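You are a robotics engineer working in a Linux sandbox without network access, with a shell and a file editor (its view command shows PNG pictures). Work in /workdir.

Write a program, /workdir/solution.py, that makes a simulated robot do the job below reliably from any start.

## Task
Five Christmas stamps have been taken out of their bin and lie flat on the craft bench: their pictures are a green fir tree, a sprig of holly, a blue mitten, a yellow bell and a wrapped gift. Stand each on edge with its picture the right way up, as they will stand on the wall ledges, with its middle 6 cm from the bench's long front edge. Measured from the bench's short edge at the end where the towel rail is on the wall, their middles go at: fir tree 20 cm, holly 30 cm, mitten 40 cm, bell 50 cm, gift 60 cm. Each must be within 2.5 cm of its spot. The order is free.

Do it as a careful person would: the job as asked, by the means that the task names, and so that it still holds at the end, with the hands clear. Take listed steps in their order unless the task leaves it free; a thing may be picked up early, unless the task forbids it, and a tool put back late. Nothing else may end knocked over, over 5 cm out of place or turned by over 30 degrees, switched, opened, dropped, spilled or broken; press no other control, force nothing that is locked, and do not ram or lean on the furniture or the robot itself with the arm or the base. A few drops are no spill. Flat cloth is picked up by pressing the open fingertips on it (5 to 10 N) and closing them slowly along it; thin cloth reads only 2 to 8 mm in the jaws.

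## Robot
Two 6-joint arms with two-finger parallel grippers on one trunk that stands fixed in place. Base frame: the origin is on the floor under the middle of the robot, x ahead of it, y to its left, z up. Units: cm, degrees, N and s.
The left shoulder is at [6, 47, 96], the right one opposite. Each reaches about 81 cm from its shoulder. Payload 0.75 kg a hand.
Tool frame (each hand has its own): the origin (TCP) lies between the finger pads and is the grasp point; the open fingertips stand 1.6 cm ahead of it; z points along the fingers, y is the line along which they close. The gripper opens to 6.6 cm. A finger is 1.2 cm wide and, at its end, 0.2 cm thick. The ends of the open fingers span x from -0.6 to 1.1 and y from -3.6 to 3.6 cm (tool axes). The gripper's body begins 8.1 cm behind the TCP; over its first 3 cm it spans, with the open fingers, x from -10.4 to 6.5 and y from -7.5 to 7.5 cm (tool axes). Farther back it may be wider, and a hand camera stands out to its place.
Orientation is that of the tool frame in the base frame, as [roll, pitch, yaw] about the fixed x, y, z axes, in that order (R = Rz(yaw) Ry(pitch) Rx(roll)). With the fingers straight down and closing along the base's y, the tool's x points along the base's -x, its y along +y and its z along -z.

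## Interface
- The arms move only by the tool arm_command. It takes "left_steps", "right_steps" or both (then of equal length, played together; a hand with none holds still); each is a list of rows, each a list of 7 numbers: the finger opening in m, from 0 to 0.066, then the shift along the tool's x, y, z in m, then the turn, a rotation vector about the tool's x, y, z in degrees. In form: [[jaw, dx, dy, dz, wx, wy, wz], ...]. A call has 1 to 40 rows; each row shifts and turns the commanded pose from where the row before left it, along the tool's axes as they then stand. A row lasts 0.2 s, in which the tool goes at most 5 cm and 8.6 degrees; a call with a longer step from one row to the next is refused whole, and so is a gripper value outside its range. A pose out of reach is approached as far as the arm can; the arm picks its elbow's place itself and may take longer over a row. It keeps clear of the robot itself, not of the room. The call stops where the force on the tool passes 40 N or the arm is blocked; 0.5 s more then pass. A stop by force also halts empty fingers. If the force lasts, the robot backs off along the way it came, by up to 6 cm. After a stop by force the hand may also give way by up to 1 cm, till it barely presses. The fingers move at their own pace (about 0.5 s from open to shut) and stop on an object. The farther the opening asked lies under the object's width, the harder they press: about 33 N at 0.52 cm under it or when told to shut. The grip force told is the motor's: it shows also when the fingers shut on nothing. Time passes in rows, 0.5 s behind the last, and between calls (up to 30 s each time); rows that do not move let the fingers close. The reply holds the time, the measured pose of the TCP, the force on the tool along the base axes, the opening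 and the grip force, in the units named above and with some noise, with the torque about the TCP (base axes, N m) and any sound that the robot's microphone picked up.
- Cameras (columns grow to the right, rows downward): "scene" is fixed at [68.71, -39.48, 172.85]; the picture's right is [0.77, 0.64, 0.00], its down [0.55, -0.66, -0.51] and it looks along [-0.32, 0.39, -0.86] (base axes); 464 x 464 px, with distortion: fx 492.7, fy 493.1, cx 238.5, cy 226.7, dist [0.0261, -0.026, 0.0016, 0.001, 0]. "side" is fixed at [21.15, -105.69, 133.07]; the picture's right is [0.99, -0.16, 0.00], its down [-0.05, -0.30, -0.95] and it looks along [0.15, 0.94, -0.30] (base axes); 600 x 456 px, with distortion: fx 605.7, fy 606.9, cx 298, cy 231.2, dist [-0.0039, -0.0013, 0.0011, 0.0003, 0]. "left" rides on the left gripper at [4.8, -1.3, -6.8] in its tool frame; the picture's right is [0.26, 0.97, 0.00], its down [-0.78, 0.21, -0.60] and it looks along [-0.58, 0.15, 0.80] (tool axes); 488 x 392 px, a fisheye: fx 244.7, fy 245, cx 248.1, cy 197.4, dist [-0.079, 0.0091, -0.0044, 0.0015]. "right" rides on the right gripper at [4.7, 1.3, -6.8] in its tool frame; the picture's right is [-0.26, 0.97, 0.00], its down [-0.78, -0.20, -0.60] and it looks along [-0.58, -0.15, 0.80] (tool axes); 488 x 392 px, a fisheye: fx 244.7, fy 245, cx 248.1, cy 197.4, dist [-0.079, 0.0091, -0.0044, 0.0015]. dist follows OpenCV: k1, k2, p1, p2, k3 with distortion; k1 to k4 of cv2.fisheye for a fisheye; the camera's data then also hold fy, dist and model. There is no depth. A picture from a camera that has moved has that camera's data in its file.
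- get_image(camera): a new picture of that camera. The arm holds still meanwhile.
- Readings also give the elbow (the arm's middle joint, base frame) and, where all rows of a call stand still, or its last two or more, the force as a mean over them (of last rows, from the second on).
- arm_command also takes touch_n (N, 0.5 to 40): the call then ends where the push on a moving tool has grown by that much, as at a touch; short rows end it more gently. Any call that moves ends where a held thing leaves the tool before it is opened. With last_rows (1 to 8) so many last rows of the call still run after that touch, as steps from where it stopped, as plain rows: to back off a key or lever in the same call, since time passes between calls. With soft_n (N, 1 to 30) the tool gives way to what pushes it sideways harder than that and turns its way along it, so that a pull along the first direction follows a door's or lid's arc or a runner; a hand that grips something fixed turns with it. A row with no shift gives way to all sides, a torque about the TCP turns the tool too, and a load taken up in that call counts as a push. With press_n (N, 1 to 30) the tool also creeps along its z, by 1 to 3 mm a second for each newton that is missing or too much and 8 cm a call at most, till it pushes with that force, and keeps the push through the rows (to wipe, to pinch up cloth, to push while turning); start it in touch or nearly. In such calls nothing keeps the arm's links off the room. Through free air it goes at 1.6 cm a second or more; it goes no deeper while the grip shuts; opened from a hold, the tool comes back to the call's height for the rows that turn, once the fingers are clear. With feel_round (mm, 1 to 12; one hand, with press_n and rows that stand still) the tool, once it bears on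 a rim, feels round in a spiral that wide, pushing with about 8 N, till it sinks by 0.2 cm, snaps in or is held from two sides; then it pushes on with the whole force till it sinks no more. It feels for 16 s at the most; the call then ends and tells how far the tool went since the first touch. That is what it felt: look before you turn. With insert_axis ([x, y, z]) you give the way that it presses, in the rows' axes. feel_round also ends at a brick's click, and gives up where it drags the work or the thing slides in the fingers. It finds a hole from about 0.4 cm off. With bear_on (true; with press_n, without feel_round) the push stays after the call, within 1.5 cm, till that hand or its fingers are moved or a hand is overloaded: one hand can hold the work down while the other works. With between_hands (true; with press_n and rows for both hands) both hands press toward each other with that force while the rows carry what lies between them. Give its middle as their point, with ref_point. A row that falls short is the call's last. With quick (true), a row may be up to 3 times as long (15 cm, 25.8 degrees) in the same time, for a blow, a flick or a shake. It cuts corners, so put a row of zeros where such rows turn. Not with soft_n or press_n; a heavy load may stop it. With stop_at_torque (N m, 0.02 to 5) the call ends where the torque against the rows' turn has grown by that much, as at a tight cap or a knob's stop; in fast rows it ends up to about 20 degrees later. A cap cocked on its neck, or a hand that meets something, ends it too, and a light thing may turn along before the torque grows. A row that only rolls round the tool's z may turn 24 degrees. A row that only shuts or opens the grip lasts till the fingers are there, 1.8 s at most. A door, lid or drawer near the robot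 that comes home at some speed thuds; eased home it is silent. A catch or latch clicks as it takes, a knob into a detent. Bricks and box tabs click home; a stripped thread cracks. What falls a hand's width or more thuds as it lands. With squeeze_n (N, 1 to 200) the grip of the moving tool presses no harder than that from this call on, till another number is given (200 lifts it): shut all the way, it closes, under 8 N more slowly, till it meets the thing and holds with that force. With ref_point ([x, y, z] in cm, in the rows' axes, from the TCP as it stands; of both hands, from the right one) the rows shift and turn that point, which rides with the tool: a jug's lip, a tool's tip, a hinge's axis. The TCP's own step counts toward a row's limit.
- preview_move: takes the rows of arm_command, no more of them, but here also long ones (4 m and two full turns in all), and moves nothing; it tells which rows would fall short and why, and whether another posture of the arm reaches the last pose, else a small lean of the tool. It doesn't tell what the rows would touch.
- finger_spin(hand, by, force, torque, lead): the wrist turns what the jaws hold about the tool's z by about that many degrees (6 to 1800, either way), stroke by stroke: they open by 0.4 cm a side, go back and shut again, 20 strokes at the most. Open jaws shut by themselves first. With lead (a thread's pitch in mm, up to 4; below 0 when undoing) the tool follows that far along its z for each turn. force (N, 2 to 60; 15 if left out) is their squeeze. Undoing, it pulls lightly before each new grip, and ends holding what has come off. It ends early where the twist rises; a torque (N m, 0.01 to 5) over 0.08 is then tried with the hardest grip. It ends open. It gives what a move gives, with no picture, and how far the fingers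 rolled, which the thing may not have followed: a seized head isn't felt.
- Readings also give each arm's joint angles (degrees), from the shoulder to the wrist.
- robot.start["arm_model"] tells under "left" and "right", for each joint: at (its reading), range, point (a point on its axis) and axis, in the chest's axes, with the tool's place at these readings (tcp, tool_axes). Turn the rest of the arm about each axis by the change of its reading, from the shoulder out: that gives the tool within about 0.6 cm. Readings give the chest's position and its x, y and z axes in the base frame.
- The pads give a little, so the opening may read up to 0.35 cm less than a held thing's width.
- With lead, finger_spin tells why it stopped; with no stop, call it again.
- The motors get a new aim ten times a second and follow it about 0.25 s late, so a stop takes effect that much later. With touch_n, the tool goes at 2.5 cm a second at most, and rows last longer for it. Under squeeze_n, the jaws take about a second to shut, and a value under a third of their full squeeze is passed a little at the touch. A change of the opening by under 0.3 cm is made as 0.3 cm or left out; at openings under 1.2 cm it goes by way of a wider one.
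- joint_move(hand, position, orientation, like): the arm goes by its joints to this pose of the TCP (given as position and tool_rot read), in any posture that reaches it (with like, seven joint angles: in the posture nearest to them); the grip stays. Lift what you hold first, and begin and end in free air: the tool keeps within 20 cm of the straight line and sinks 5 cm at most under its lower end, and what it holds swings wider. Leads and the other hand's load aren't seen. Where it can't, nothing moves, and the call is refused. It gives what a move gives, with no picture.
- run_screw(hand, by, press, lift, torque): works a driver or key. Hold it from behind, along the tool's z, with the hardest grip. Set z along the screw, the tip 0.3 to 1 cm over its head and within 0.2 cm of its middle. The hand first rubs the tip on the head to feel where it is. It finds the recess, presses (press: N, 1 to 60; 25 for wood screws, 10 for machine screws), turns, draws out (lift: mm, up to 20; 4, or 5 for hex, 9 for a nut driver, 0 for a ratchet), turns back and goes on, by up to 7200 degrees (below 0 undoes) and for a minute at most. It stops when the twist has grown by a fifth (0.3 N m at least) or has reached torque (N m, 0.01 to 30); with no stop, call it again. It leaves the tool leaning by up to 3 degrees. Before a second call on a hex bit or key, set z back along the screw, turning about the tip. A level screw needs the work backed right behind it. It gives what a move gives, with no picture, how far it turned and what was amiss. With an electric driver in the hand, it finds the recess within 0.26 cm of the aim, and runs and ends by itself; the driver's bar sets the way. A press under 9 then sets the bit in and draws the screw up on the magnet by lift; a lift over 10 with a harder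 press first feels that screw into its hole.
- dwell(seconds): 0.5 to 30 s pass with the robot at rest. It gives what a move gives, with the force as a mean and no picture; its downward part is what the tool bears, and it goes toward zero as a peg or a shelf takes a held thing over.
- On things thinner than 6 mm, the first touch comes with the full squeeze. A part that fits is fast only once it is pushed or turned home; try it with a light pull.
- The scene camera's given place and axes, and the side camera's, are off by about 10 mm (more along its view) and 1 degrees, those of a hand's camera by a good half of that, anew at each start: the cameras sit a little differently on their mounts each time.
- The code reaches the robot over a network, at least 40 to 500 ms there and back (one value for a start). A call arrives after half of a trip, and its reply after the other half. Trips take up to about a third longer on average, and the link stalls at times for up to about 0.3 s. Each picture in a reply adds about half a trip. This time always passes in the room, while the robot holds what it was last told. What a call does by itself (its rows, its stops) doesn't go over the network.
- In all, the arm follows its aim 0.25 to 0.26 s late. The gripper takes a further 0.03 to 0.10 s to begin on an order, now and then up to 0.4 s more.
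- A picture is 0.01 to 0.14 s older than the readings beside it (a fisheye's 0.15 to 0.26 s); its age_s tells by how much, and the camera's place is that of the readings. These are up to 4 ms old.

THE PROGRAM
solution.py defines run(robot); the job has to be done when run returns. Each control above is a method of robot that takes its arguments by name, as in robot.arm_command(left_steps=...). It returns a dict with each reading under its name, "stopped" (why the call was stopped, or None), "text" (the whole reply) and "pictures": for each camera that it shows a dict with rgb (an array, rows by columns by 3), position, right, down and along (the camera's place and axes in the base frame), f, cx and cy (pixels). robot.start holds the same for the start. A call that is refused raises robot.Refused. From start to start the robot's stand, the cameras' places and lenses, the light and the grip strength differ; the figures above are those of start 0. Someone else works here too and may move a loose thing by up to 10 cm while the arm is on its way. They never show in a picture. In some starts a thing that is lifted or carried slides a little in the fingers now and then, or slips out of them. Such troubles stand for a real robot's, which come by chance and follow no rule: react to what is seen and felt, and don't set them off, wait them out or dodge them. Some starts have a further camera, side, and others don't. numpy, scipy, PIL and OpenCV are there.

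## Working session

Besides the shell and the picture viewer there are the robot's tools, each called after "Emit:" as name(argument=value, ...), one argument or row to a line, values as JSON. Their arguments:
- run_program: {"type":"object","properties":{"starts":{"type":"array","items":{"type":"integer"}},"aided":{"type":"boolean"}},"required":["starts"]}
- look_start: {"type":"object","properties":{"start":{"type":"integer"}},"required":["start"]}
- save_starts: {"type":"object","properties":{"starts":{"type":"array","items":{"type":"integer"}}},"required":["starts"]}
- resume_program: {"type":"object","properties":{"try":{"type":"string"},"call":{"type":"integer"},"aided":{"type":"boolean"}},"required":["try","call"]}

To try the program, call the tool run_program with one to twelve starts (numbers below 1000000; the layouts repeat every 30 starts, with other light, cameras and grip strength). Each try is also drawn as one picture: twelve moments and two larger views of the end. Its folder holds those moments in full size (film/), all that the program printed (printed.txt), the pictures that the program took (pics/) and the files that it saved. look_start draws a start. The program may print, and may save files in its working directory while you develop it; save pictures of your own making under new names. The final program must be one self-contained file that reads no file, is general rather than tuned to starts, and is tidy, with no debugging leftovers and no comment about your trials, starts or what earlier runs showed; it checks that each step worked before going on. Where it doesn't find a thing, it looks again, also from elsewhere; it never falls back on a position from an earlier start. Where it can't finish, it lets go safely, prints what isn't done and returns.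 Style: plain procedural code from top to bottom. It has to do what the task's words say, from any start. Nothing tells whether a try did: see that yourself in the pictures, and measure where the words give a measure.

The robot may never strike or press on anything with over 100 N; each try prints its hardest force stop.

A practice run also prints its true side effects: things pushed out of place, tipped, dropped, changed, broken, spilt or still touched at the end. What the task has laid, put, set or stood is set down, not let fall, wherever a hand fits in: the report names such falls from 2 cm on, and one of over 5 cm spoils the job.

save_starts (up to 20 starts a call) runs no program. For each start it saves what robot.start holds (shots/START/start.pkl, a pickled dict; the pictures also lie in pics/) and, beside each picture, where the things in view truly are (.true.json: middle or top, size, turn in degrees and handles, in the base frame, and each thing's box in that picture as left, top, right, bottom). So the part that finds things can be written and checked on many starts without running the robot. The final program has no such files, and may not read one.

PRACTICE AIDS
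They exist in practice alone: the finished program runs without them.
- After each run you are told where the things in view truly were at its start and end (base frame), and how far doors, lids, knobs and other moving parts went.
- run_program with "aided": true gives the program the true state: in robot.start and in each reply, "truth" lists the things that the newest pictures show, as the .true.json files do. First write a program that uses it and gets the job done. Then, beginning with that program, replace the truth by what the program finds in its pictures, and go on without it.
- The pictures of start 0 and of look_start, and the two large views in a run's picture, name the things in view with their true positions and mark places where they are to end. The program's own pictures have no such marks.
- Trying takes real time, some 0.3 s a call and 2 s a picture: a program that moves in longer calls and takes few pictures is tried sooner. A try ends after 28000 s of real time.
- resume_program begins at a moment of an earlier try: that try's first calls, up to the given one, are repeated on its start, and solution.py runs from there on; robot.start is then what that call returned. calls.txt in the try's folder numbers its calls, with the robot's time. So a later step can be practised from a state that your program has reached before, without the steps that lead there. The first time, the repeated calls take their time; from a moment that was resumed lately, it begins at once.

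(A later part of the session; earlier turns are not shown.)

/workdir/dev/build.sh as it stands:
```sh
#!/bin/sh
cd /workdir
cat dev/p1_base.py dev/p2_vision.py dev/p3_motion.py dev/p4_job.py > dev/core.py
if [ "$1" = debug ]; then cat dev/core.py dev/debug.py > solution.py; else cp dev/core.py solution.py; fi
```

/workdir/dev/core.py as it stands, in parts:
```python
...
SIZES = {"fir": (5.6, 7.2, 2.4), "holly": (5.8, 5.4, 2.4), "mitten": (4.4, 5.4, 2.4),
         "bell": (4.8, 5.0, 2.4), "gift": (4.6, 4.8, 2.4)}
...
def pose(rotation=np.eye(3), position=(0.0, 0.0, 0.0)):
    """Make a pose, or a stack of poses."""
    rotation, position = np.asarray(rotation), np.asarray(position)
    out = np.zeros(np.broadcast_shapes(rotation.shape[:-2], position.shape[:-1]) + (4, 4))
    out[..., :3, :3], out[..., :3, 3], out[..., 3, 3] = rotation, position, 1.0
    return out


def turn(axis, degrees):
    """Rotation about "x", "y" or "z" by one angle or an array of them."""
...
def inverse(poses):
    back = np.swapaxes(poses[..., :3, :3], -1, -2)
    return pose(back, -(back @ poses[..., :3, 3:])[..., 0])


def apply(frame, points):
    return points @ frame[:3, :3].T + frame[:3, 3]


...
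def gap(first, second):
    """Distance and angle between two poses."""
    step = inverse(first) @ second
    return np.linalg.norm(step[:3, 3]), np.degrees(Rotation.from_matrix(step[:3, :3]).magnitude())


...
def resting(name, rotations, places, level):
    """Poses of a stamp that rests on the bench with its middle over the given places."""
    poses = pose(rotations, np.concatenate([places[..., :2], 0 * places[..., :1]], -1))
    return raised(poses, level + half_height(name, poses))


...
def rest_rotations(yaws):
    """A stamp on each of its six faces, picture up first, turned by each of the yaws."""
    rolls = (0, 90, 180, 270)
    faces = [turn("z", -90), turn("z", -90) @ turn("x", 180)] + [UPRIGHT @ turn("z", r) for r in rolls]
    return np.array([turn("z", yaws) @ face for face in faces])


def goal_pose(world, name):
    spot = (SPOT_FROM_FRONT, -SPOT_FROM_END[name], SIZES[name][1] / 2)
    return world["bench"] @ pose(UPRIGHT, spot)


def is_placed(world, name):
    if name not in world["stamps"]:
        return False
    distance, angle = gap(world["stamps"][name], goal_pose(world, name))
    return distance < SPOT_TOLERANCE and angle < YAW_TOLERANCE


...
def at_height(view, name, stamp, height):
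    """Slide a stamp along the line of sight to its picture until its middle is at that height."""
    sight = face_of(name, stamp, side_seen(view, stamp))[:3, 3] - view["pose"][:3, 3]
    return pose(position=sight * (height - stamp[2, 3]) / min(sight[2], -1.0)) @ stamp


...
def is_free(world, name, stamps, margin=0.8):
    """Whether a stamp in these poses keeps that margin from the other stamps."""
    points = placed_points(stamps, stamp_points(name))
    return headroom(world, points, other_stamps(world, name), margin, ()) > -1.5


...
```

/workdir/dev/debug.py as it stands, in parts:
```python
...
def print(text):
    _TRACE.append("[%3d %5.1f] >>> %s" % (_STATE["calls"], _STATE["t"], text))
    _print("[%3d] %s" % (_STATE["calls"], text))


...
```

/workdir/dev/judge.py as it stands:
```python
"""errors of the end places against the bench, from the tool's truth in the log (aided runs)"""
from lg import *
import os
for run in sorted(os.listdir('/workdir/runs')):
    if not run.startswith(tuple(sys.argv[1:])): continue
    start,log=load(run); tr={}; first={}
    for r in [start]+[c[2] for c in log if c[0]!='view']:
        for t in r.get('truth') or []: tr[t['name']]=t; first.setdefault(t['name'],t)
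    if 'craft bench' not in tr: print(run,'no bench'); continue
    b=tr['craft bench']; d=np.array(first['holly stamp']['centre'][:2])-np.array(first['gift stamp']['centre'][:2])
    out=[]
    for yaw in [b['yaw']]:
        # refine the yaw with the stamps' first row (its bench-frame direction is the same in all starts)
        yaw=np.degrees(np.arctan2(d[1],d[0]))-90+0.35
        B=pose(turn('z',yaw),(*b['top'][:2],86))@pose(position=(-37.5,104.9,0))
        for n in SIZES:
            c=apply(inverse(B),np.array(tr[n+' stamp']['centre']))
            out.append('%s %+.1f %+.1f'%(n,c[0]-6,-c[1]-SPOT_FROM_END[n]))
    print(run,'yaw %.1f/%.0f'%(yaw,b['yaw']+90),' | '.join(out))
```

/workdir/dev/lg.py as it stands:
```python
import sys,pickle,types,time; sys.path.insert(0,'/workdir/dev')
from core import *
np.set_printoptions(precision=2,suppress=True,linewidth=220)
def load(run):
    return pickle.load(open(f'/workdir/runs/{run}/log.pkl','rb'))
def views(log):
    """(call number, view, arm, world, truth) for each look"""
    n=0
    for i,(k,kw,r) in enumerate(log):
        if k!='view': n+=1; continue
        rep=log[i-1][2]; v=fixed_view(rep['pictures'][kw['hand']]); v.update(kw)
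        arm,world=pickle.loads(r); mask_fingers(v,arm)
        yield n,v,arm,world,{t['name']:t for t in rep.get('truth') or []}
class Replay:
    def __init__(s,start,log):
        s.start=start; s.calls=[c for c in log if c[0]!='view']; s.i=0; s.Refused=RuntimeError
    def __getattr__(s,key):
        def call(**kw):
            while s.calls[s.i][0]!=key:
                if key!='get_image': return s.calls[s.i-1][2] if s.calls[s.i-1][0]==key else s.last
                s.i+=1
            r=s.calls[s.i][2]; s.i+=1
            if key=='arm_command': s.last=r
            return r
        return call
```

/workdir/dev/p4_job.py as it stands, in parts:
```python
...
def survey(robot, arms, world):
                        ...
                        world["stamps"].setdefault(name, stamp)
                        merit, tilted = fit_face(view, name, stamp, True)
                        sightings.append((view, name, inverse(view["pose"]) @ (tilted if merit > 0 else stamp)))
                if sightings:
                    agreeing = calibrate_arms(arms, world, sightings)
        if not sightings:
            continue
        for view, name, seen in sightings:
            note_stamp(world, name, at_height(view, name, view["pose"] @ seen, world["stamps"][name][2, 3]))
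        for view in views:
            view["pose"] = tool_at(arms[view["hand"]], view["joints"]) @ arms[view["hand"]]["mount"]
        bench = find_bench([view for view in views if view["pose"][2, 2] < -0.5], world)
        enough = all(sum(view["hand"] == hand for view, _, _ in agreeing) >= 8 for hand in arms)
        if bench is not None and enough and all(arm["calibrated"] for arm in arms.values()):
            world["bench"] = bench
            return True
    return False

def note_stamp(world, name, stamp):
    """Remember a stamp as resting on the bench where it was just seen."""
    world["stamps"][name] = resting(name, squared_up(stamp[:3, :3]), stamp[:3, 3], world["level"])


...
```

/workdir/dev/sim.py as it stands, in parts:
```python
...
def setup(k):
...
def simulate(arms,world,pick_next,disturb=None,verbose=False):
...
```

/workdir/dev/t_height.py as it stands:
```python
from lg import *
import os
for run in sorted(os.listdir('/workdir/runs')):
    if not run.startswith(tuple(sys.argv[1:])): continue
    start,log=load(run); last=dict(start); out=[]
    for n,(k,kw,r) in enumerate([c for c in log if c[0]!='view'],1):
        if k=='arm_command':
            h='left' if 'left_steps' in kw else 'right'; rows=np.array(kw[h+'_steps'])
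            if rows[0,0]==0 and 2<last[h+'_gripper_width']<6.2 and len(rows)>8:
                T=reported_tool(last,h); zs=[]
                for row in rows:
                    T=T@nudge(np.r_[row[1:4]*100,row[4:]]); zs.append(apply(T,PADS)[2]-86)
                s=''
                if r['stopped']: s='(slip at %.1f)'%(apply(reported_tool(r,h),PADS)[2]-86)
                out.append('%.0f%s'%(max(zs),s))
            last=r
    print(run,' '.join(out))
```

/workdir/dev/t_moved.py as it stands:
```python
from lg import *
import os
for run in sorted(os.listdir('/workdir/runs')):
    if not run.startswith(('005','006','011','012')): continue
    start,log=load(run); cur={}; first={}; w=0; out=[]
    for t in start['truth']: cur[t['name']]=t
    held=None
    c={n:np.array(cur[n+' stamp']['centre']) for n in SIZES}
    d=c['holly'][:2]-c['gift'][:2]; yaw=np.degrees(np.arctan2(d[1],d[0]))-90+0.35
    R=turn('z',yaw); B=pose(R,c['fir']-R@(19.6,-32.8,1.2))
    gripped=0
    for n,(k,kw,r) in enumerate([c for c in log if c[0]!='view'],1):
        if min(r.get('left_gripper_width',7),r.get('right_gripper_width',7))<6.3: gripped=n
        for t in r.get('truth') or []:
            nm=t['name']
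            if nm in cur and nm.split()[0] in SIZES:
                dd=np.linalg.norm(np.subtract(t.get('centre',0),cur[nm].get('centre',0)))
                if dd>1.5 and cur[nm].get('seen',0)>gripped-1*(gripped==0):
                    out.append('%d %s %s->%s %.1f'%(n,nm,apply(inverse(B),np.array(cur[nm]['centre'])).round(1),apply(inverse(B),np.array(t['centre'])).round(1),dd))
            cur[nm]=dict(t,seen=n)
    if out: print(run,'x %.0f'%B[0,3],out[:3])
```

Emit:
run_program(
  starts=[24,25,26,27,28,29,30,23],
  aided=true,
)

```text
start 24: the program ran to its end; ended at 430 s after 168 calls; force stops 0; side effects: none; picture: runs/013_start24/film.png
truly, at the start (base frame, cm): fir stamp middle [43.7, 1.2, 87.2], turned -89.0 degrees; holly stamp middle [43.5, 12.2, 87.2], turned -89.0 degrees; mitten stamp middle [44.3, -20.8, 87.2], turned -89.0 degrees; bell stamp middle [43.8, -9.8, 87.2], turned -89.0 degrees; gift stamp middle [44.2, -31.8, 87.2], turned -89.0 degrees; stamp brush middle [55.2, -23.6, 87.7], turned -81.0 degrees; small card middle [57.2, -2.0, 86.1], turned -1.0 degrees; crumpled paper middle [52.6, 27.3, 87.8], turned -89.0 degrees; leaf stamp middle [55.5, -39.5, 87.2], turned -79.0 degrees; embossing plate middle [63.9, 17.7, 90.3], turned to -1.0 degrees (shut -1.0, open 98.0); press bed middle [64.7, 17.7, 89.5], slid to 0.0 (shut 0.0, open 20.0); button stamp middle [69.2, -26.7, 87.6], turned 9.0 degrees; daisy stamp middle [66.5, -40.3, 87.2], turned -84.0 degrees; thanks stamp middle [70.5, -18.2, 87.6], turned 4.0 degrees; press crank middle [75.4, 8.0, 96.6], turned to 0.0 degrees (shut 0.0, open 1440.0); small card middle [70.7, -3.7, 86.1], turned -86.0 degrees
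truly, at the end (base frame, cm): fir stamp middle [29.8, 13.6, 89.6], turned -89.0 degrees; holly stamp middle [30.2, 3.6, 88.7], turned -89.0 degrees; mitten stamp middle [30.2, -5.9, 88.7], turned -87.0 degrees; bell stamp middle [30.5, -15.7, 88.5], turned -88.0 degrees; gift stamp middle [30.7, -25.9, 88.4], turned -87.0 degrees; stamp brush middle [55.2, -23.6, 87.7], turned -81.0 degrees; crumpled paper middle [52.6, 27.3, 87.8], turned -89.0 degrees; leaf stamp middle [55.5, -39.5, 87.2], turned -79.0 degrees; small card middle [57.2, -2.0, 86.1], turned -1.0 degrees
truly, parts that move: embossing plate turns from -1 (shut) to 98 (open) degrees: -1 at the start, -1 to -1 on the way, -1 at the end; press bed slides from 0 (shut) to 200 (open) mm: 0 at the start, 0 to 0 on the way, 0 at the end; press crank turns from 0 (shut) to 1440 (open) degrees: 0 at the start, 0 to 0 on the way, 0 at the end; top paper cabinet drawer slides from 0 (shut) to 605 (open) mm: 0 at the start, 0 to 0 on the way, 0 at the end; second paper cabinet drawer slides from 0 (shut) to 605 (open) mm: 0 at the start, 0 to 0 on the way, 0 at the end; press roller turns from 0 (shut) to 360 (open) degrees: 0 at the start, 0 to 0 on the way, 0 at the end
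[168] All five stamps stand on their spots.

start 25: the program ran to its end; ended at 496 s after 167 calls; force stops 0; side effects: none; picture: runs/013_start25/film.png
truly, at the start (base frame, cm): fir stamp middle [45.4, -1.5, 87.2], turned -94.0 degrees; holly stamp middle [46.2, 9.5, 87.2], turned -94.0 degrees; mitten stamp middle [44.0, -23.5, 87.2], turned -94.0 degrees; bell stamp middle [44.6, -12.5, 87.2], turned -94.0 degrees; gift stamp middle [43.0, -34.4, 87.2], turned -94.0 degrees; stamp brush middle [54.6, -27.2, 87.7], turned -86.0 degrees; leaf stamp middle [53.5, -43.1, 87.2], turned -84.0 degrees; small card middle [58.5, -5.9, 86.1], turned -6.0 degrees; button stamp middle [68.3, -31.6, 87.6], turned 4.0 degrees; thanks stamp middle [70.4, -23.2, 87.6], turned -1.0 degrees; daisy stamp middle [64.5, -44.9, 87.2], turned -89.0 degrees; small card middle [71.9, -8.8, 86.1], turned -91.0 degrees; bin lid middle [77.6, -28.2, 93.2], turned -4.0 degrees
truly, at the end (base frame, cm): fir stamp middle [32.5, 12.1, 89.6], turned -93.0 degrees; craft bench top [58.5, -74.5, 86.0], turned -94.0 degrees; holly stamp middle [31.9, 2.1, 88.7], turned -94.0 degrees; mitten stamp middle [31.4, -7.4, 88.7], turned -92.0 degrees; bell stamp middle [30.7, -17.4, 88.5], turned -94.0 degrees; gift stamp middle [30.0, -27.3, 88.4], turned -93.0 degrees; stamp brush middle [54.6, -27.2, 87.7], turned -86.0 degrees; crumpled paper middle [56.5, 23.7, 87.8], turned -94.0 degrees; leaf stamp middle [53.5, -43.1, 87.2], turned -84.0 degrees; small card middle [58.5, -5.9, 86.1], turned -6.0 degrees
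truly, parts that move: top paper cabinet drawer slides from 0 (shut) to 605 (open) mm: 0 at the start, 0 to 0 on the way, 0 at the end; embossing plate turns from -1 (shut) to 98 (open) degrees: -1 at the start, -1 to -1 on the way, -1 at the end; press bed slides from 0 (shut) to 200 (open) mm: 0 at the start, 0 to 0 on the way, 0 at the end; second paper cabinet drawer slides from 0 (shut) to 605 (open) mm: 0 at the start, 0 to 0 on the way, 0 at the end; press roller turns from 0 (shut) to 360 (open) degrees: 0 at the start, 0 to 0 on the way, 0 at the end; press crank turns from 0 (shut) to 1440 (open) degrees: 0 at the start, 0 to 0 on the way, 0 at the end; third paper cabinet drawer slides from 0 (shut) to 605 (open) mm: 0 at the start, 0 to 0 on the way, 0 at the end
[167] All five stamps stand on their spots.

start 26: the program ran to its end; ended at 440 s after 157 calls; force stops 0; side effects: none; picture: runs/013_start26/film.png
truly, at the start (base frame, cm): fir stamp middle [44.9, -0.4, 87.2], turned -94.0 degrees; holly stamp middle [45.7, 10.6, 87.2], turned -94.0 degrees; mitten stamp middle [43.5, -22.3, 87.2], turned -94.0 degrees; bell stamp middle [44.1, -11.3, 87.2], turned -94.0 degrees; gift stamp middle [42.5, -33.3, 87.2], turned -94.0 degrees; stamp brush middle [54.1, -26.1, 87.7], turned -86.0 degrees; crumpled paper middle [56.1, 24.8, 87.8], turned -94.0 degrees; small card middle [58.0, -4.8, 86.1], turned -6.0 degrees; leaf stamp middle [53.0, -42.0, 87.2], turned -84.0 degrees; embossing plate middle [66.5, 14.2, 90.3], turned to -1.0 degrees (shut -1.0, open 98.0); press bed middle [67.3, 14.2, 89.5], slid to 0.0 (shut 0.0, open 20.0); button stamp middle [67.9, -30.5, 87.6], turned 4.0 degrees; thanks stamp middle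 [69.9, -22.1, 87.6], turned -1.0 degrees; daisy stamp middle [64.0, -43.7, 87.2], turned -89.0 degrees; press crank middle [77.1, 3.5, 96.6], turned to 0.0 degrees (shut 0.0, open 1440.0); small card middle [71.4, -7.7, 86.1], turned -91.0 degrees
truly, at the end (base frame, cm): fir stamp middle [32.4, 13.1, 89.6], turned -94.0 degrees; craft bench top [58.0, -73.4, 86.0], turned -94.0 degrees; holly stamp middle [31.7, 3.1, 88.7], turned -94.0 degrees; mitten stamp middle [30.7, -6.5, 88.7], turned -92.0 degrees; bell stamp middle [30.1, -16.3, 88.5], turned -93.0 degrees; gift stamp middle [29.5, -26.2, 88.4], turned -93.0 degrees; stamp brush middle [54.1, -26.1, 87.7], turned -86.0 degrees; crumpled paper middle [56.1, 24.8, 87.8], turned -94.0 degrees; leaf stamp middle [53.0, -42.0, 87.2], turned -84.0 degrees; small card middle [58.0, -4.8, 86.1], turned -6.0 degrees
truly, parts that move: embossing plate turns from -1 (shut) to 98 (open) degrees: -1 at the start, -1 to -1 on the way, -1 at the end; press bed slides from 0 (shut) to 200 (open) mm: 0 at the start, 0 to 0 on the way, 0 at the end; press crank turns from 0 (shut) to 1440 (open) degrees: 0 at the start, 0 to 0 on the way, 0 at the end; top paper cabinet drawer slides from 0 (shut) to 605 (open) mm: 0 at the start, 0 to 0 on the way, 0 at the end; second paper cabinet drawer slides from 0 (shut) to 605 (open) mm: 0 at the start, 0 to 0 on the way, 0 at the end; press roller turns from 0 (shut) to 360 (open) degrees: 0 at the start, 0 to 0 on the way, 0 at the end
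[157] All five stamps stand on their spots.

start 27: the program ran to its end; ended at 435 s after 172 calls; force stops 0; side effects: none; picture: runs/013_start27/film.png
truly, at the start (base frame, cm): fir stamp middle [48.2, 13.1, 87.2], turned -95.0 degrees; holly stamp middle [49.3, 24.1, 87.2], turned -95.0 degrees; mitten stamp middle [46.5, -8.8, 87.2], turned -95.0 degrees; bell stamp middle [47.2, 2.2, 87.2], turned -95.0 degrees; gift stamp middle [45.2, -19.8, 87.2], turned -95.0 degrees; crumpled paper middle [59.9, 38.1, 87.8], turned -95.0 degrees; stamp brush middle [57.0, -12.7, 87.7], turned -87.0 degrees; small card middle [61.3, 8.5, 86.1], turned -7.0 degrees; embossing plate middle [70.1, 27.3, 90.3], turned to -1.0 degrees (shut -1.0, open 98.0); leaf stamp middle [55.6, -28.7, 87.2], turned -85.0 degrees; press bed middle [70.9, 27.2, 89.5], slid to 0.0 (shut 0.0, open 20.0)
truly, at the end (base frame, cm): fir stamp middle [35.9, 26.7, 89.6], turned -95.0 degrees; holly stamp middle [34.9, 16.8, 88.7], turned -95.0 degrees; mitten stamp middle [34.3, 6.8, 88.7], turned -96.0 degrees; bell stamp middle [33.1, -2.6, 88.5], turned -94.0 degrees; gift stamp middle [32.2, -12.5, 88.4], turned -94.0 degrees; stamp brush middle [57.0, -12.7, 87.7], turned -87.0 degrees; crumpled paper middle [59.9, 38.1, 87.8], turned -95.0 degrees; leaf stamp middle [55.6, -28.7, 87.2], turned -85.0 degrees; small card middle [61.3, 8.5, 86.1], turned -7.0 degrees
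truly, parts that move: embossing plate turns from -1 (shut) to 98 (open) degrees: -1 at the start, -1 to -1 on the way, -1 at the end; press bed slides from 0 (shut) to 200 (open) mm: 0 at the start, 0 to 0 on the way, 0 at the end; top paper cabinet drawer slides from 0 (shut) to 605 (open) mm: 0 at the start, 0 to 0 on the way, 0 at the end; second paper cabinet drawer slides from 0 (shut) to 605 (open) mm: 0 at the start, 0 to 0 on the way, 0 at the end; press crank turns from 0 (shut) to 1440 (open) degrees: 0 at the start, 0 to 0 on the way, 0 at the end; press roller turns from 0 (shut) to 360 (open) degrees: 0 at the start, 0 to 0 on the way, 0 at the end; third paper cabinet drawer slides from 0 (shut) to 605 (open) mm: 0 at the start, 0 to 0 on the way, 0 at the end
[172] All five stamps stand on their spots.

start 28: the program ran to its end; ended at 451 s after 156 calls; force stops 0; side effects: none; picture: runs/013_start28/film.png
truly, at the start (base frame, cm): fir stamp middle [44.9, 0.5, 87.2], turned -94.0 degrees; holly stamp middle [45.8, 11.5, 87.2], turned -94.0 degrees; mitten stamp middle [43.3, -21.4, 87.2], turned -94.0 degrees; bell stamp middle [43.9, -10.5, 87.2], turned -94.0 degrees; gift stamp middle [42.1, -32.4, 87.2], turned -94.0 degrees; crumpled paper middle [56.3, 25.6, 87.8], turned -94.0 degrees; small card middle [58.0, -4.0, 86.1], turned -6.0 degrees; stamp brush middle [53.8, -25.3, 87.7], turned -86.0 degrees; embossing plate middle [66.6, 14.9, 90.3], turned to -1.0 degrees (shut -1.0, open 98.0); press bed middle [67.4, 14.8, 89.5], slid to 0.0 (shut 0.0, open 20.0); leaf stamp middle [52.6, -41.2, 87.2], turned -84.0 degrees; press crank middle [77.1, 4.1, 96.6], turned to 0.0 degrees (shut 0.0, open 1440.0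); small card middle [71.3, -7.1, 86.1], turned -91.0 degrees
truly, at the end (base frame, cm): fir stamp middle [32.2, 14.0, 89.6], turned -94.0 degrees; holly stamp middle [31.5, 4.0, 88.7], turned -95.0 degrees; mitten stamp middle [30.6, -5.4, 88.7], turned -93.0 degrees; bell stamp middle [30.0, -15.4, 88.5], turned -95.0 degrees; gift stamp middle [29.2, -25.4, 88.4], turned -95.0 degrees; stamp brush middle [53.8, -25.3, 87.7], turned -86.0 degrees; crumpled paper middle [56.3, 25.6, 87.8], turned -94.0 degrees; leaf stamp middle [52.6, -41.2, 87.2], turned -84.0 degrees; small card middle [58.0, -4.0, 86.1], turned -6.0 degrees
truly, parts that move: embossing plate turns from -1 (shut) to 98 (open) degrees: -1 at the start, -1 to -1 on the way, -1 at the end; press bed slides from 0 (shut) to 200 (open) mm: 0 at the start, 0 to 0 on the way, 0 at the end; press crank turns from 0 (shut) to 1440 (open) degrees: 0 at the start, 0 to 0 on the way, 0 at the end; top paper cabinet drawer slides from 0 (shut) to 605 (open) mm: 0 at the start, 0 to 0 on the way, 0 at the end; second paper cabinet drawer slides from 0 (shut) to 605 (open) mm: 0 at the start, 0 to 0 on the way, 0 at the end; press roller turns from 0 (shut) to 360 (open) degrees: 0 at the start, 0 to 0 on the way, 0 at the end; third paper cabinet drawer slides from 0 (shut) to 605 (open) mm: 0 at the start, 0 to 0 on the way, 0 at the end
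[156] All five stamps stand on their spots.

start 29: the program ran to its end; ended at 424 s after 166 calls; force stops 0; side effects: none; picture: runs/013_start29/film.png
truly, at the start (base frame, cm): fir stamp middle [44.7, 3.7, 87.2], turned -89.0 degrees; craft bench top [63.9, -67.9, 86.0], turned -89.0 degrees; holly stamp middle [44.6, 14.7, 87.2], turned -89.0 degrees; mitten stamp middle [45.2, -18.3, 87.2], turned -89.0 degrees; bell stamp middle [44.8, -7.3, 87.2], turned -89.0 degrees; gift stamp middle [45.1, -29.3, 87.2], turned -89.0 degrees; stamp brush middle [56.1, -21.1, 87.7], turned -81.0 degrees; small card middle [58.2, 0.5, 86.1], turned -1.0 degrees; crumpled paper middle [53.7, 29.8, 87.8], turned -89.0 degrees; embossing plate middle [65.0, 20.1, 90.3], turned to -1.0 degrees (shut -1.0, open 98.0); press bed middle [65.8, 20.1, 89.5], slid to 0.0 (shut 0.0, open 20.0); leaf stamp middle [56.4, -37.1, 87.2], turned -79.0 degrees; button stamp middle [70.1, -24.3, 87.6], turned 9.0 degrees; thanks stamp middle [71.5, -15.8, 87.6], turned 4.0 degrees; press crank middle [76.5, 10.4, 96.6], turned to 0.0 degrees (shut 0.0, open 1440.0); small card middle [71.7, -1.3, 86.1], turned -86.0 degrees
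truly, at the end (base frame, cm): fir stamp middle [31.1, 16.1, 89.6], turned -89.0 degrees; holly stamp middle [31.3, 6.2, 88.7], turned -90.0 degrees; mitten stamp middle [31.1, -3.5, 88.7], turned -87.0 degrees; bell stamp middle [31.6, -13.6, 88.5], turned -88.0 degrees; gift stamp middle [31.7, -23.6, 88.4], turned -87.0 degrees; stamp brush middle [56.1, -21.1, 87.7], turned -81.0 degrees; crumpled paper middle [53.7, 29.8, 87.8], turned -89.0 degrees; leaf stamp middle [56.4, -37.1, 87.2], turned -79.0 degrees; small card middle [58.2, 0.5, 86.1], turned -1.0 degrees
truly, parts that move: embossing plate turns from -1 (shut) to 98 (open) degrees: -1 at the start, -1 to -1 on the way, -1 at the end; press bed slides from 0 (shut) to 200 (open) mm: 0 at the start, 0 to 0 on the way, 0 at the end; press crank turns from 0 (shut) to 1440 (open) degrees: 0 at the start, 0 to 0 on the way, 0 at the end; top paper cabinet drawer slides from 0 (shut) to 605 (open) mm: 0 at the start, 0 to 0 on the way, 0 at the end; second paper cabinet drawer slides from 0 (shut) to 605 (open) mm: 0 at the start, 0 to 0 on the way, 0 at the end; press roller turns from 0 (shut) to 360 (open) degrees: 0 at the start, 0 to 0 on the way, 0 at the end; third paper cabinet drawer slides from 0 (shut) to 605 (open) mm: 0 at the start, 0 to 0 on the way, 0 at the end
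[166] All five stamps stand on their spots.

start 30: the program ran to its end; ended at 438 s after 178 calls; force stops 0; side effects: none; picture: runs/013_start30/film.png
truly, at the start (base frame, cm): fir stamp middle [56.2, 7.0, 87.2], turned -97.0 degrees; craft bench top [65.7, -66.6, 86.0], turned -97.0 degrees; holly stamp middle [57.5, 17.9, 87.2], turned -97.0 degrees; mitten stamp middle [53.7, -14.9, 87.2], turned -97.0 degrees; bell stamp middle [54.8, -3.9, 87.2], turned -97.0 degrees; gift stamp middle [52.2, -25.8, 87.2], turned -97.0 degrees; stamp brush middle [64.1, -19.1, 87.7], turned -89.0 degrees; leaf stamp middle [62.3, -35.0, 87.2], turned -87.0 degrees; small card middle [69.1, 2.0, 86.1], turned -9.0 degrees
truly, at the end (base frame, cm): fir stamp middle [44.3, 21.1, 89.6], turned -96.0 degrees; craft bench top [65.7, -66.6, 86.0], turned -97.0 degrees; holly stamp middle [43.1, 11.2, 88.7], turned -97.0 degrees; mitten stamp middle [41.7, 1.6, 88.7], turned -97.0 degrees; bell stamp middle [40.6, -8.3, 88.5], turned -96.0 degrees; gift stamp middle [39.6, -18.3, 88.4], turned -96.0 degrees; stamp brush middle [64.1, -19.1, 87.7], turned -89.0 degrees; crumpled paper middle [68.5, 31.6, 87.8], turned -97.0 degrees; leaf stamp middle [62.3, -35.0, 87.2], turned -87.0 degrees; small card middle [69.1, 2.0, 86.1], turned -9.0 degrees
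truly, parts that move: embossing plate turns from -1 (shut) to 98 (open) degrees: -1 at the start, -1 to -1 on the way, -1 at the end; press bed slides from 0 (shut) to 200 (open) mm: 0 at the start, 0 to 0 on the way, 0 at the end; top paper cabinet drawer slides from 0 (shut) to 605 (open) mm: 0 at the start, 0 to 0 on the way, 0 at the end; second paper cabinet drawer slides from 0 (shut) to 605 (open) mm: 0 at the start, 0 to 0 on the way, 0 at the end; press roller turns from 0 (shut) to 360 (open) degrees: 0 at the start, 0 to 0 on the way, 0 at the end; press crank turns from 0 (shut) to 1440 (open) degrees: 0 at the start, 0 to 0 on the way, 0 at the end; third paper cabinet drawer slides from 0 (shut) to 605 (open) mm: 0 at the start, 0 to 0 on the way, 0 at the end
[178] All five stamps stand on their spots.

start 23: the program ran to its end; ended at 409 s after 159 calls; force stops 0; side effects: none; picture: runs/013_start23/film.png
truly, at the start (base frame, cm): fir stamp middle [41.7, 4.0, 87.2], turned -87.0 degrees; holly stamp middle [41.3, 15.0, 87.2], turned -87.0 degrees; mitten stamp middle [42.8, -18.0, 87.2], turned -87.0 degrees; bell stamp middle [42.1, -7.0, 87.2], turned -87.0 degrees; gift stamp middle [43.1, -29.0, 87.2], turned -87.0 degrees; small card middle [55.3, 1.1, 86.1], turned 1.0 degrees; stamp brush middle [53.8, -20.5, 87.7], turned -79.0 degrees; crumpled paper middle [50.0, 30.2, 87.8], turned -87.0 degrees; embossing plate middle [61.5, 20.9, 90.3], turned to -1.0 degrees (shut -1.0, open 98.0); leaf stamp middle [54.5, -36.5, 87.2], turned -77.0 degrees; press bed middle [62.3, 20.9, 89.5], slid to 0.0 (shut 0.0, open 20.0); press crank middle [73.3, 11.5, 96.6], turned to 0.0 degrees (shut 0.0, open 1440.0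); small card middle [68.8, -0.3, 86.1], turned -84.0 degrees; greeting stamp middle [56.2, -50.4, 87.2], turned -91.0 degrees; daisy stamp middle [65.6, -37.0, 87.2], turned -82.0 degrees; button stamp middle [67.9, -23.3, 87.6], turned 11.0 degrees
truly, at the end (base frame, cm): fir stamp middle [27.6, 16.0, 89.6], turned -87.0 degrees; holly stamp middle [28.0, 6.1, 88.7], turned -87.0 degrees; mitten stamp middle [28.5, -3.7, 88.7], turned -86.0 degrees; bell stamp middle [29.0, -13.6, 88.5], turned -87.0 degrees; gift stamp middle [29.4, -23.7, 88.4], turned -86.0 degrees; stamp brush middle [53.8, -20.5, 87.7], turned -79.0 degrees; crumpled paper middle [50.0, 30.2, 87.8], turned -87.0 degrees; leaf stamp middle [54.5, -36.5, 87.2], turned -77.0 degrees; small card middle [55.3, 1.1, 86.1], turned 1.0 degrees
truly, parts that move: embossing plate turns from -1 (shut) to 98 (open) degrees: -1 at the start, -1 to -1 on the way, -1 at the end; press bed slides from 0 (shut) to 200 (open) mm: 0 at the start, 0 to 0 on the way, 0 at the end; press crank turns from 0 (shut) to 1440 (open) degrees: 0 at the start, 0 to 0 on the way, 0 at the end; top paper cabinet drawer slides from 0 (shut) to 605 (open) mm: 0 at the start, 0 to 0 on the way, 0 at the end; second paper cabinet drawer slides from 0 (shut) to 605 (open) mm: 0 at the start, 0 to 0 on the way, 0 at the end; press roller turns from 0 (shut) to 360 (open) degrees: 0 at the start, 0 to 0 on the way, 0 at the end
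[ 71] The right arm stopped: stopped in row 5 (right hand): the held thing left the tool; the commanded pose is now the measured one
[ 71] The bell stamp slipped out of the fingers.
[159] All five stamps stand on their spots.
```

```bash
cd /workdir/dev; python judge.py 013 | cut -c1-140; python t_height.py 013; grep -n "look_for\|False\|>>>" ../runs/013_*/trace.txt | grep -v "All five" | cut -c1-170
```

```text
013_start23 yaw 2.7/3 fir +0.0 +0.2 | holly -0.0 +0.1 | mitten +0.0 -0.1 | bell +0.1 -0.1 | gift -0.0 -0.0
013_start24 yaw 1.3/1 fir -0.0 +0.2 | holly +0.1 +0.2 | mitten -0.1 -0.3 | bell +0.0 -0.5 | gift -0.0 -0.3
013_start25 yaw -3.8/-4 fir -0.2 +0.2 | holly -0.1 +0.2 | mitten -0.0 -0.2 | bell -0.0 -0.2 | gift -0.1 -0.3
013_start26 yaw -3.8/-4 fir +0.2 +0.3 | holly +0.2 +0.3 | mitten -0.2 -0.0 | bell -0.1 -0.2 | gift -0.1 -0.3
013_start27 yaw -5.0/-5 fir -0.1 +0.5 | holly -0.2 +0.5 | mitten +0.1 +0.5 | bell -0.3 -0.0 | gift -0.3 -0.1
013_start28 yaw -4.5/-4 fir -0.2 +0.4 | holly -0.1 +0.4 | mitten -0.3 -0.1 | bell -0.1 -0.1 | gift -0.1 -0.1
013_start29 yaw 1.0/1 fir +0.2 +0.3 | holly +0.2 +0.2 | mitten -0.2 -0.1 | bell +0.2 +0.0 | gift +0.1 +0.0
013_start30 yaw -6.6/-7 fir +0.2 +0.2 | holly +0.2 +0.2 | mitten -0.1 -0.1 | bell -0.1 -0.1 | gift +0.0 -0.1
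013_start23 7 5 3(slip at 3.1) 3 3 6 4 2 6 6 5
013_start24 5 2 7 7 3 4 8 7 4 4
013_start25 6 3 3 6 3 5 5 8 3 7 5 5
013_start26 5 3 6 3 5 5 3 7 5 4
013_start27 5 5 3 5 3 6 3 6 6
013_start28 6 3 6 3 6 4 3 7 6 5
013_start29 6 6 7 3 6 8 3 7 5 5
013_start30 4 3 5 3 6 4 2 6 4 6 3 5
../runs/013_start23/trace.txt:30:[ 71 204.0] >>> The right arm stopped: stopped in row 5 (right hand): the held thing left the tool; the commanded pose is now the measure
../runs/013_start23/trace.txt:32:[ 71 204.0] >>> The bell stamp slipped out of the fingers.
../runs/013_start23/trace.txt:33:[ 75 211.8] look_for bell [42.12 -5.34 87.42] up[-0. -0.  1.] (4.0s)
../runs/013_start24/trace.txt:14:[ 31 102.3] pick False width 6.60 (0.5s)
../runs/013_start24/trace.txt:44:[ 83 227.9] look_for bell [ 47.56 -14.33  87.14] up[ 0. -0.  1.] (3.7s)
../runs/013_start24/trace.txt:45:[ 83 227.9] pick False width 6.58 (4.0s)
../runs/013_start27/trace.txt:6:[ 31  99.7] pick False width 6.59 (0.5s)
../runs/013_start29/trace.txt:18:[ 53 156.2] look_for holly [49.89 14.06 87.38] up[-0. -0.  1.] (4.3s)
../runs/013_start29/trace.txt:19:[ 53 156.2] pick False width 6.60 (4.5s)
```

```bash
cd /workdir/dev; head -16 ../runs/013_start24/trace.txt | cut -c1-210; echo; head -8 ../runs/013_start27/trace.txt | cut -c1-210; python t_moved.py 2>/dev/null | tail -0; sed -i "s/('005','006','011','012')/tuple(sys.argv[1:])/" t_moved.py; python t_moved.py 013 | cut -c1-200; grep -c "" ../runs/013_start25/trace.txt; grep "plan\|held_pose" ../runs/013_start25/trace.txt | cut -c1-175
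```

```text
[  0   0.0] first_look 85.0 {'fir': array([43.12,  0.87]), 'holly': array([43.1 , 11.94]), 'mitten': array([ 43.51, -21.3 ]), 'bell': array([ 43.19, -10.21]), 'gift': array([ 43.35, -32.38])} (8.8s)
[ 11  38.6] calibrate_arms 11 of 12 level 85.86 (0.3s)
[ 13  43.2] calibrate_arms 15 of 16 level 86.05 (0.4s)
[ 17  59.9] calibrate_arms 16 of 17 level 86.13 (0.5s)
[ 19  63.7] calibrate_arms 17 of 18 level 86.16 (0.4s)
[ 21  68.2] calibrate_arms 19 of 20 level 86.15 (0.6s)
[ 23  74.4] calibrate_arms 22 of 23 level 86.10 (0.5s)
[ 25  79.5] calibrate_arms 27 of 28 level 86.04 (0.5s)
[ 27  85.5] calibrate_arms 31 of 32 level 85.94 (0.6s)
[ 27  85.5] survey True bench [23.97 33.42 85.94] yaw 0.76
   {'fir': array([43.91,  0.68]), 'holly': array([43.92, 11.67]), 'mitten': array([ 44.35, -21.33]), 'bell': array([ 44.04, -10.31]), 'gift': array([ 44.16, -32.35])}
   [('right', array([ 0.68,  0.2 ,  0.12, -4.56,  0.45, -0.48,  0.04,  0.32,  0.11,  0.59, -0.2 , -0.48]), array([ 0.31,  0.13, -0.34])), ('left', array([-0.55,  0.08,  0.04, -0.93, -2.77, -0.91,  0.06,  0.13, 
[ 27  85.5] plan mitten right from [ 19.65 -55.02   1.2 ] up[0. 0. 1.] lean 25.0 yaw -11.0 to [  6.  -40.    2.7] up[0. 1. 0.] lean -65.0 yaw 0.0 close[-1.  0.  0.] (0.0s)
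[ 31 102.3] pick False width 6.60 (0.5s)
[ 31 102.3] plan mitten right from [ 19.61 -55.02   1.2 ] up[0. 0. 1.] lean 25.0 yaw -0.0 to [  6.  -40.    2.7] up[0. 1. 0.] lean -65.0 yaw 0.0 close[-1.  0.  0.] (0.0s)
[ 34 108.1] slide off [ 0.05  0.06 -0.11] F [2.2 2.2 5.8] (0.0s)

[  0   0.0] first_look 85.0 {'fir': array([46.12, 13.38]), 'holly': array([46.91, 24.45]), 'mitten': array([44.85, -8.87]), 'bell': array([45.35,  2.29]), 'gift': array([ 43.84, -20.  ])} (8.6s)
[ 27  81.0] survey True bench [30.75 48.   86.01] yaw -4.29
   {'fir': array([47.76, 13.8 ]), 'holly': array([48.72, 24.76]), 'mitten': array([46.43, -8.28]), 'bell': array([46.92,  2.81]), 'gift': array([ 45.13, -19.17])}
   [('right', array([-0.54, -0.2 , -0.27,  2.67,  0.69,  0.19, -0.08,  0.21,  0.13, -0.13, -0.14,  0.19]), array([0.3 , 0.13, 0.87])), ('left', array([-0.72, -0.03,  0.38,  3.73,  1.6 ,  1.05,  0.03,  0.11, -0.
[ 27  81.0] plan mitten right from [ 19.84 -54.96   1.2 ] up[-0.  0.  1.] lean -15.0 yaw 13.0 to [  7.5 -63.    1.2] up[0. 0. 1.] lean -15.0 yaw 30.0 close[-1.  0.  0.] (0.4s)
[ 31  99.7] pick False width 6.59 (0.5s)
[ 31  99.7] plan mitten right from [ 19.64 -54.87   1.2 ] up[-0.  0.  1.] lean -45.0 yaw -1.0 to [  7.5 -38.    1.2] up[0. 0. 1.] lean -45.0 yaw 30.0 close[-1.  0.  0.] (0.5s)
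[ 34 108.4] slide off [0.14 0.02 0.41] F [1.7 4.2 5.3] (0.0s)
013_start24 x 23 ['79 bell stamp [ 19.5 -43.8   1.2]->[ 23.  -47.9   1.2] 5.4']
013_start29 x 25 ['49 holly stamp [ 19.7 -21.8   1.2]->[ 25.3 -22.7   1.2] 5.7']
86
[ 27  95.8] plan mitten right from [ 19.71 -55.2    1.2 ] up[-0.  0.  1.] lean 25.0 yaw 1.0 to [  6.  -40.    2.7] up[0. 1. 0.] lean -65.0 yaw -0.0 close[-1.  0.  0.] (0.0s)
[ 36 123.5] held_pose [ 0.18 -0.01 -0.02  1.69 -2.17  0.63] w 4.29 (0.2s)
[ 39 134.8] held_pose [ 0.18 -0.01 -0.02  1.62 -2.11  0.62] w 4.29 (0.2s)
[ 43 143.7] plan holly left from [ 19.72 -22.09   1.2 ] up[-0.  0.  1.] lean -15.0 yaw -1.0 to [  7.5 -13.    1.2] up[0. 0. 1.] lean -15.0 yaw -0.0 close[-1.  0.  0.] (0.4s)
[ 58 184.7] held_pose [ 0.27  0.02  0.06 -0.09  0.26  0.09] w 5.71 (0.3s)
[ 60 191.1] held_pose [ 0.27  0.02  0.06 -0.35  0.67  0.18] w 5.71 (0.3s)
[ 64 200.6] plan holly left from [  7.36 -13.13   1.2 ] up[-0.  0.  1.] lean 40.0 yaw -0.0 to [  6.  -30.    2.7] up[0. 1. 0.] lean -50.0 yaw -0.0 close[-1.  0.  0.] (0.0s)
[ 72 220.3] held_pose [ 0.29  0.02 -0.21 -0.4  -0.66 -0.48] w 5.71 (0.4s)
[ 74 229.3] held_pose [ 0.25  0.03  0.06  0.35 -3.09  0.16] w 5.71 (0.4s)
[ 78 238.8] plan bell right from [ 19.5  -44.14   1.2 ] up[-0.  0.  1.] lean -0.0 yaw 0.0 to [  7.5 -53.    1.2] up[0. 0. 1.] lean -0.0 yaw 30.0 close[-1.  0.  0.] (0.4s)
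[ 89 272.0] held_pose [ 0.07 -0.02 -0.17 -0.49 -0.5   0.09] w 4.70 (0.2s)
[ 91 278.2] held_pose [-0.35 -0.01  1.08 -0.44 -1.06 -0.52] w 4.70 (0.2s)
[ 93 282.1] held_pose [-0.35 -0.01  1.08 -0.34 -1.09 -0.49] w 4.70 (0.2s)
[ 97 291.8] plan bell right from [  7.48 -53.09   1.2 ] up[-0.  0.  1.] lean 40.0 yaw 30.0 to [  6.  -50.    2.5] up[0. 1. 0.] lean -50.0 yaw -0.0 close[-1.  0.  0.] (0.0s)
[105 309.2] held_pose [ 0.22  0.   -0.22  0.42 -1.47 -0.03] w 4.70 (0.2s)
[108 321.1] held_pose [ 0.21 -0.    0.37  0.39 -4.81  0.38] w 4.70 (0.2s)
[110 324.5] held_pose [ 0.21 -0.    0.36  0.46 -4.76  0.42] w 4.70 (0.2s)
[114 333.5] plan fir left from [ 19.61 -33.14   1.2 ] up[-0.  0.  1.] lean -40.0 yaw -0.0 to [  7.5 -18.    1.2] up[0. 0. 1.] lean -40.0 yaw -0.0 close[-1.  0.  0.] (0.1s)
[125 369.0] held_pose [0. 0. 0. 0. 0. 0.] UNSEEN w 5.51 (0.0s)
[126 375.7] held_pose [0. 0. 0. 0. 0. 0.] UNSEEN w 5.51 (0.0s)
[130 384.7] plan fir left from [  7.15 -18.23   1.2 ] up[ 0. -0.  1.] lean 40.0 yaw 0.0 to [  6.  -20.    3.6] up[0. 1. 0.] lean -50.0 yaw -0.0 close[-1.  0.  0.] (0.0s)
[138 405.6] held_pose [ 0.32  0.01 -0.1  -0.   -0.84  0.25] w 5.51 (0.5s)
[140 415.4] held_pose [ 0.31  0.02 -0.09  0.1  -0.74  0.3 ] w 5.51 (0.5s)
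[144 424.7] plan gift right from [ 19.37 -66.21   1.2 ] up[-0. -0.  1.] lean 25.0 yaw -0.0 to [  6.  -60.    2.4] up[0. 1. 0.] lean -65.0 yaw -0.0 close[-1.  0.  0.] (0.0s)
[156 455.9] held_pose [-0.01 -0.01 -0.03  0.39 -2.24  0.13] w 4.49 (0.2s)
[159 469.5] held_pose [ 0.07  0.    0.49  1.34 -4.09  0.17] w 4.49 (0.2s)
```

```bash
cd /workdir/dev; python - <<'E'
def sub(f,a,b):
    s=open(f).read(); assert s.count(a)==1,(f,a,s.count(a)); open(f,'w').write(s.replace(a,b))
sub('p4_job.py','''            note_stamp(world, name, at_height(view, name, view["pose"] @ seen, world["stamps"][name][2, 3]))
''','''            stamp = at_height(view, name, view["pose"] @ seen, world["stamps"][name][2, 3])
            if gap(stamp, world["stamps"][name])[0] > 2:
                note_stamp(world, name, stamp)
''')
E
cd ..; sh dev/build.sh debug; cd dev; cat > t_fall.py <<'E'
from sim import *
import collections
part=int(sys.argv[1]); rng=np.random.default_rng(10+part); N=int(sys.argv[2]); stat=collections.Counter()
order=['mitten','holly','bell','fir','gift']
for trial in range(N):
    k=int(rng.integers(30)); arms,world=setup(k); i=int(rng.integers(5)); name=order[i]
    a=world['stamps'][name][:3,3].copy(); b=goal_pose(world,name)[:3,3]
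    for o in order[:i]: world['stamps'][o]=goal_pose(world,o)
    face=int(rng.integers(6))
    for _ in range(200):
        p=a+(b-a)*rng.uniform(0,1)+rng.normal(0,2.5,3)
        st=resting(name,world['bench'][:3,:3]@rest_rotations(np.array([rng.normal(0,35)]))[face,0],p,86.)
        if apply(inverse(world['bench']),p)[0]>2.5 and is_free(world,name,st,0.2): break
    world['stamps'][name]=st; loc=inverse(world['bench'])@st
    ok,hs,seq=simulate(arms,world,core.next_move)
    stat[face,ok]+=1
    if not ok: print(k,'x%.0f'%world['bench'][0,3],name,'face',face,loc[:2,3],'normal',loc[:3,2],' '.join(seq),[n for n in SIZES if not is_placed(world,n)],flush=True)
print(sorted(stat.items()))
E
time (timeout 550 python t_fall.py 0 100 > o1.txt & timeout 550 python t_fall.py 1 100 > o2.txt; wait); cat o1.txt o2.txt | cut -c1-190 | head -40
```

```text
28 x28 fir face 5 [  8.  -25.4] normal [-1.  -0.3  0. ] gR3 ['fir']
3 x29 fir face 0 [ 10.8 -27.3] normal [0. 0. 1.] gR3 ['fir']
27 x32 fir face 1 [ 10.6 -25.1] normal [-0.  0. -1.] gR3 ['fir']
[((0, False), 1), ((0, True), 13), ((1, False), 1), ((1, True), 21), ((2, True), 13), ((3, True), 12), ((4, True), 20), ((5, False), 1), ((5, True), 18)]
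[((0, True), 18), ((1, True), 16), ((2, True), 11), ((3, True), 15), ((4, True), 18), ((5, True), 22)]
real	1m47.543s
user	3m1.652s
sys	0m28.847s
```

```bash
cd /workdir/dev; cat > t_hem.py <<'E'
from sim import *
import collections
part=int(sys.argv[1]); rng=np.random.default_rng(20+part); N=int(sys.argv[2]); stat=collections.Counter()
order=['mitten','holly','bell','fir','gift']
for trial in range(N):
    k=int(rng.integers(30)); arms,world=setup(k); i=int(rng.integers(1,5)); name=order[i]
    for o in order[:i]: world['stamps'][o]=goal_pose(world,o)
    for _ in range(500):
        st=pose(position=rng.uniform(7,10)*turn('z',rng.uniform(120,240))[:,0])@world['stamps'][name]
        if is_free(world,name,st,0.3) and all(is_free(dict(world,stamps={name:st}),o,world['stamps'][o],0.3) for o in SIZES if o!=name): break
    world['stamps'][name]=st; loc=inverse(world['bench'])@st
    ok,hs,seq=simulate(arms,world,core.next_move)
    stat[name,ok]+=1
    if not ok: print(k,'x%.0f'%world['bench'][0,3],name,loc[:2,3],' '.join(seq),[n for n in SIZES if not is_placed(world,n)],flush=True)
print(sorted(stat.items()))
E
time (timeout 500 python t_hem.py 0 150 > o1.txt & timeout 500 python t_hem.py 1 150 > o2.txt; wait); cat o1.txt o2.txt | cut -c1-190 | head -30
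```

```text
[(('bell', True), 28), (('fir', True), 42), (('gift', True), 37), (('holly', True), 43)]
[(('bell', True), 42), (('fir', True), 37), (('gift', True), 34), (('holly', True), 37)]
real	0m41.499s
user	1m13.329s
sys	0m6.486s
```

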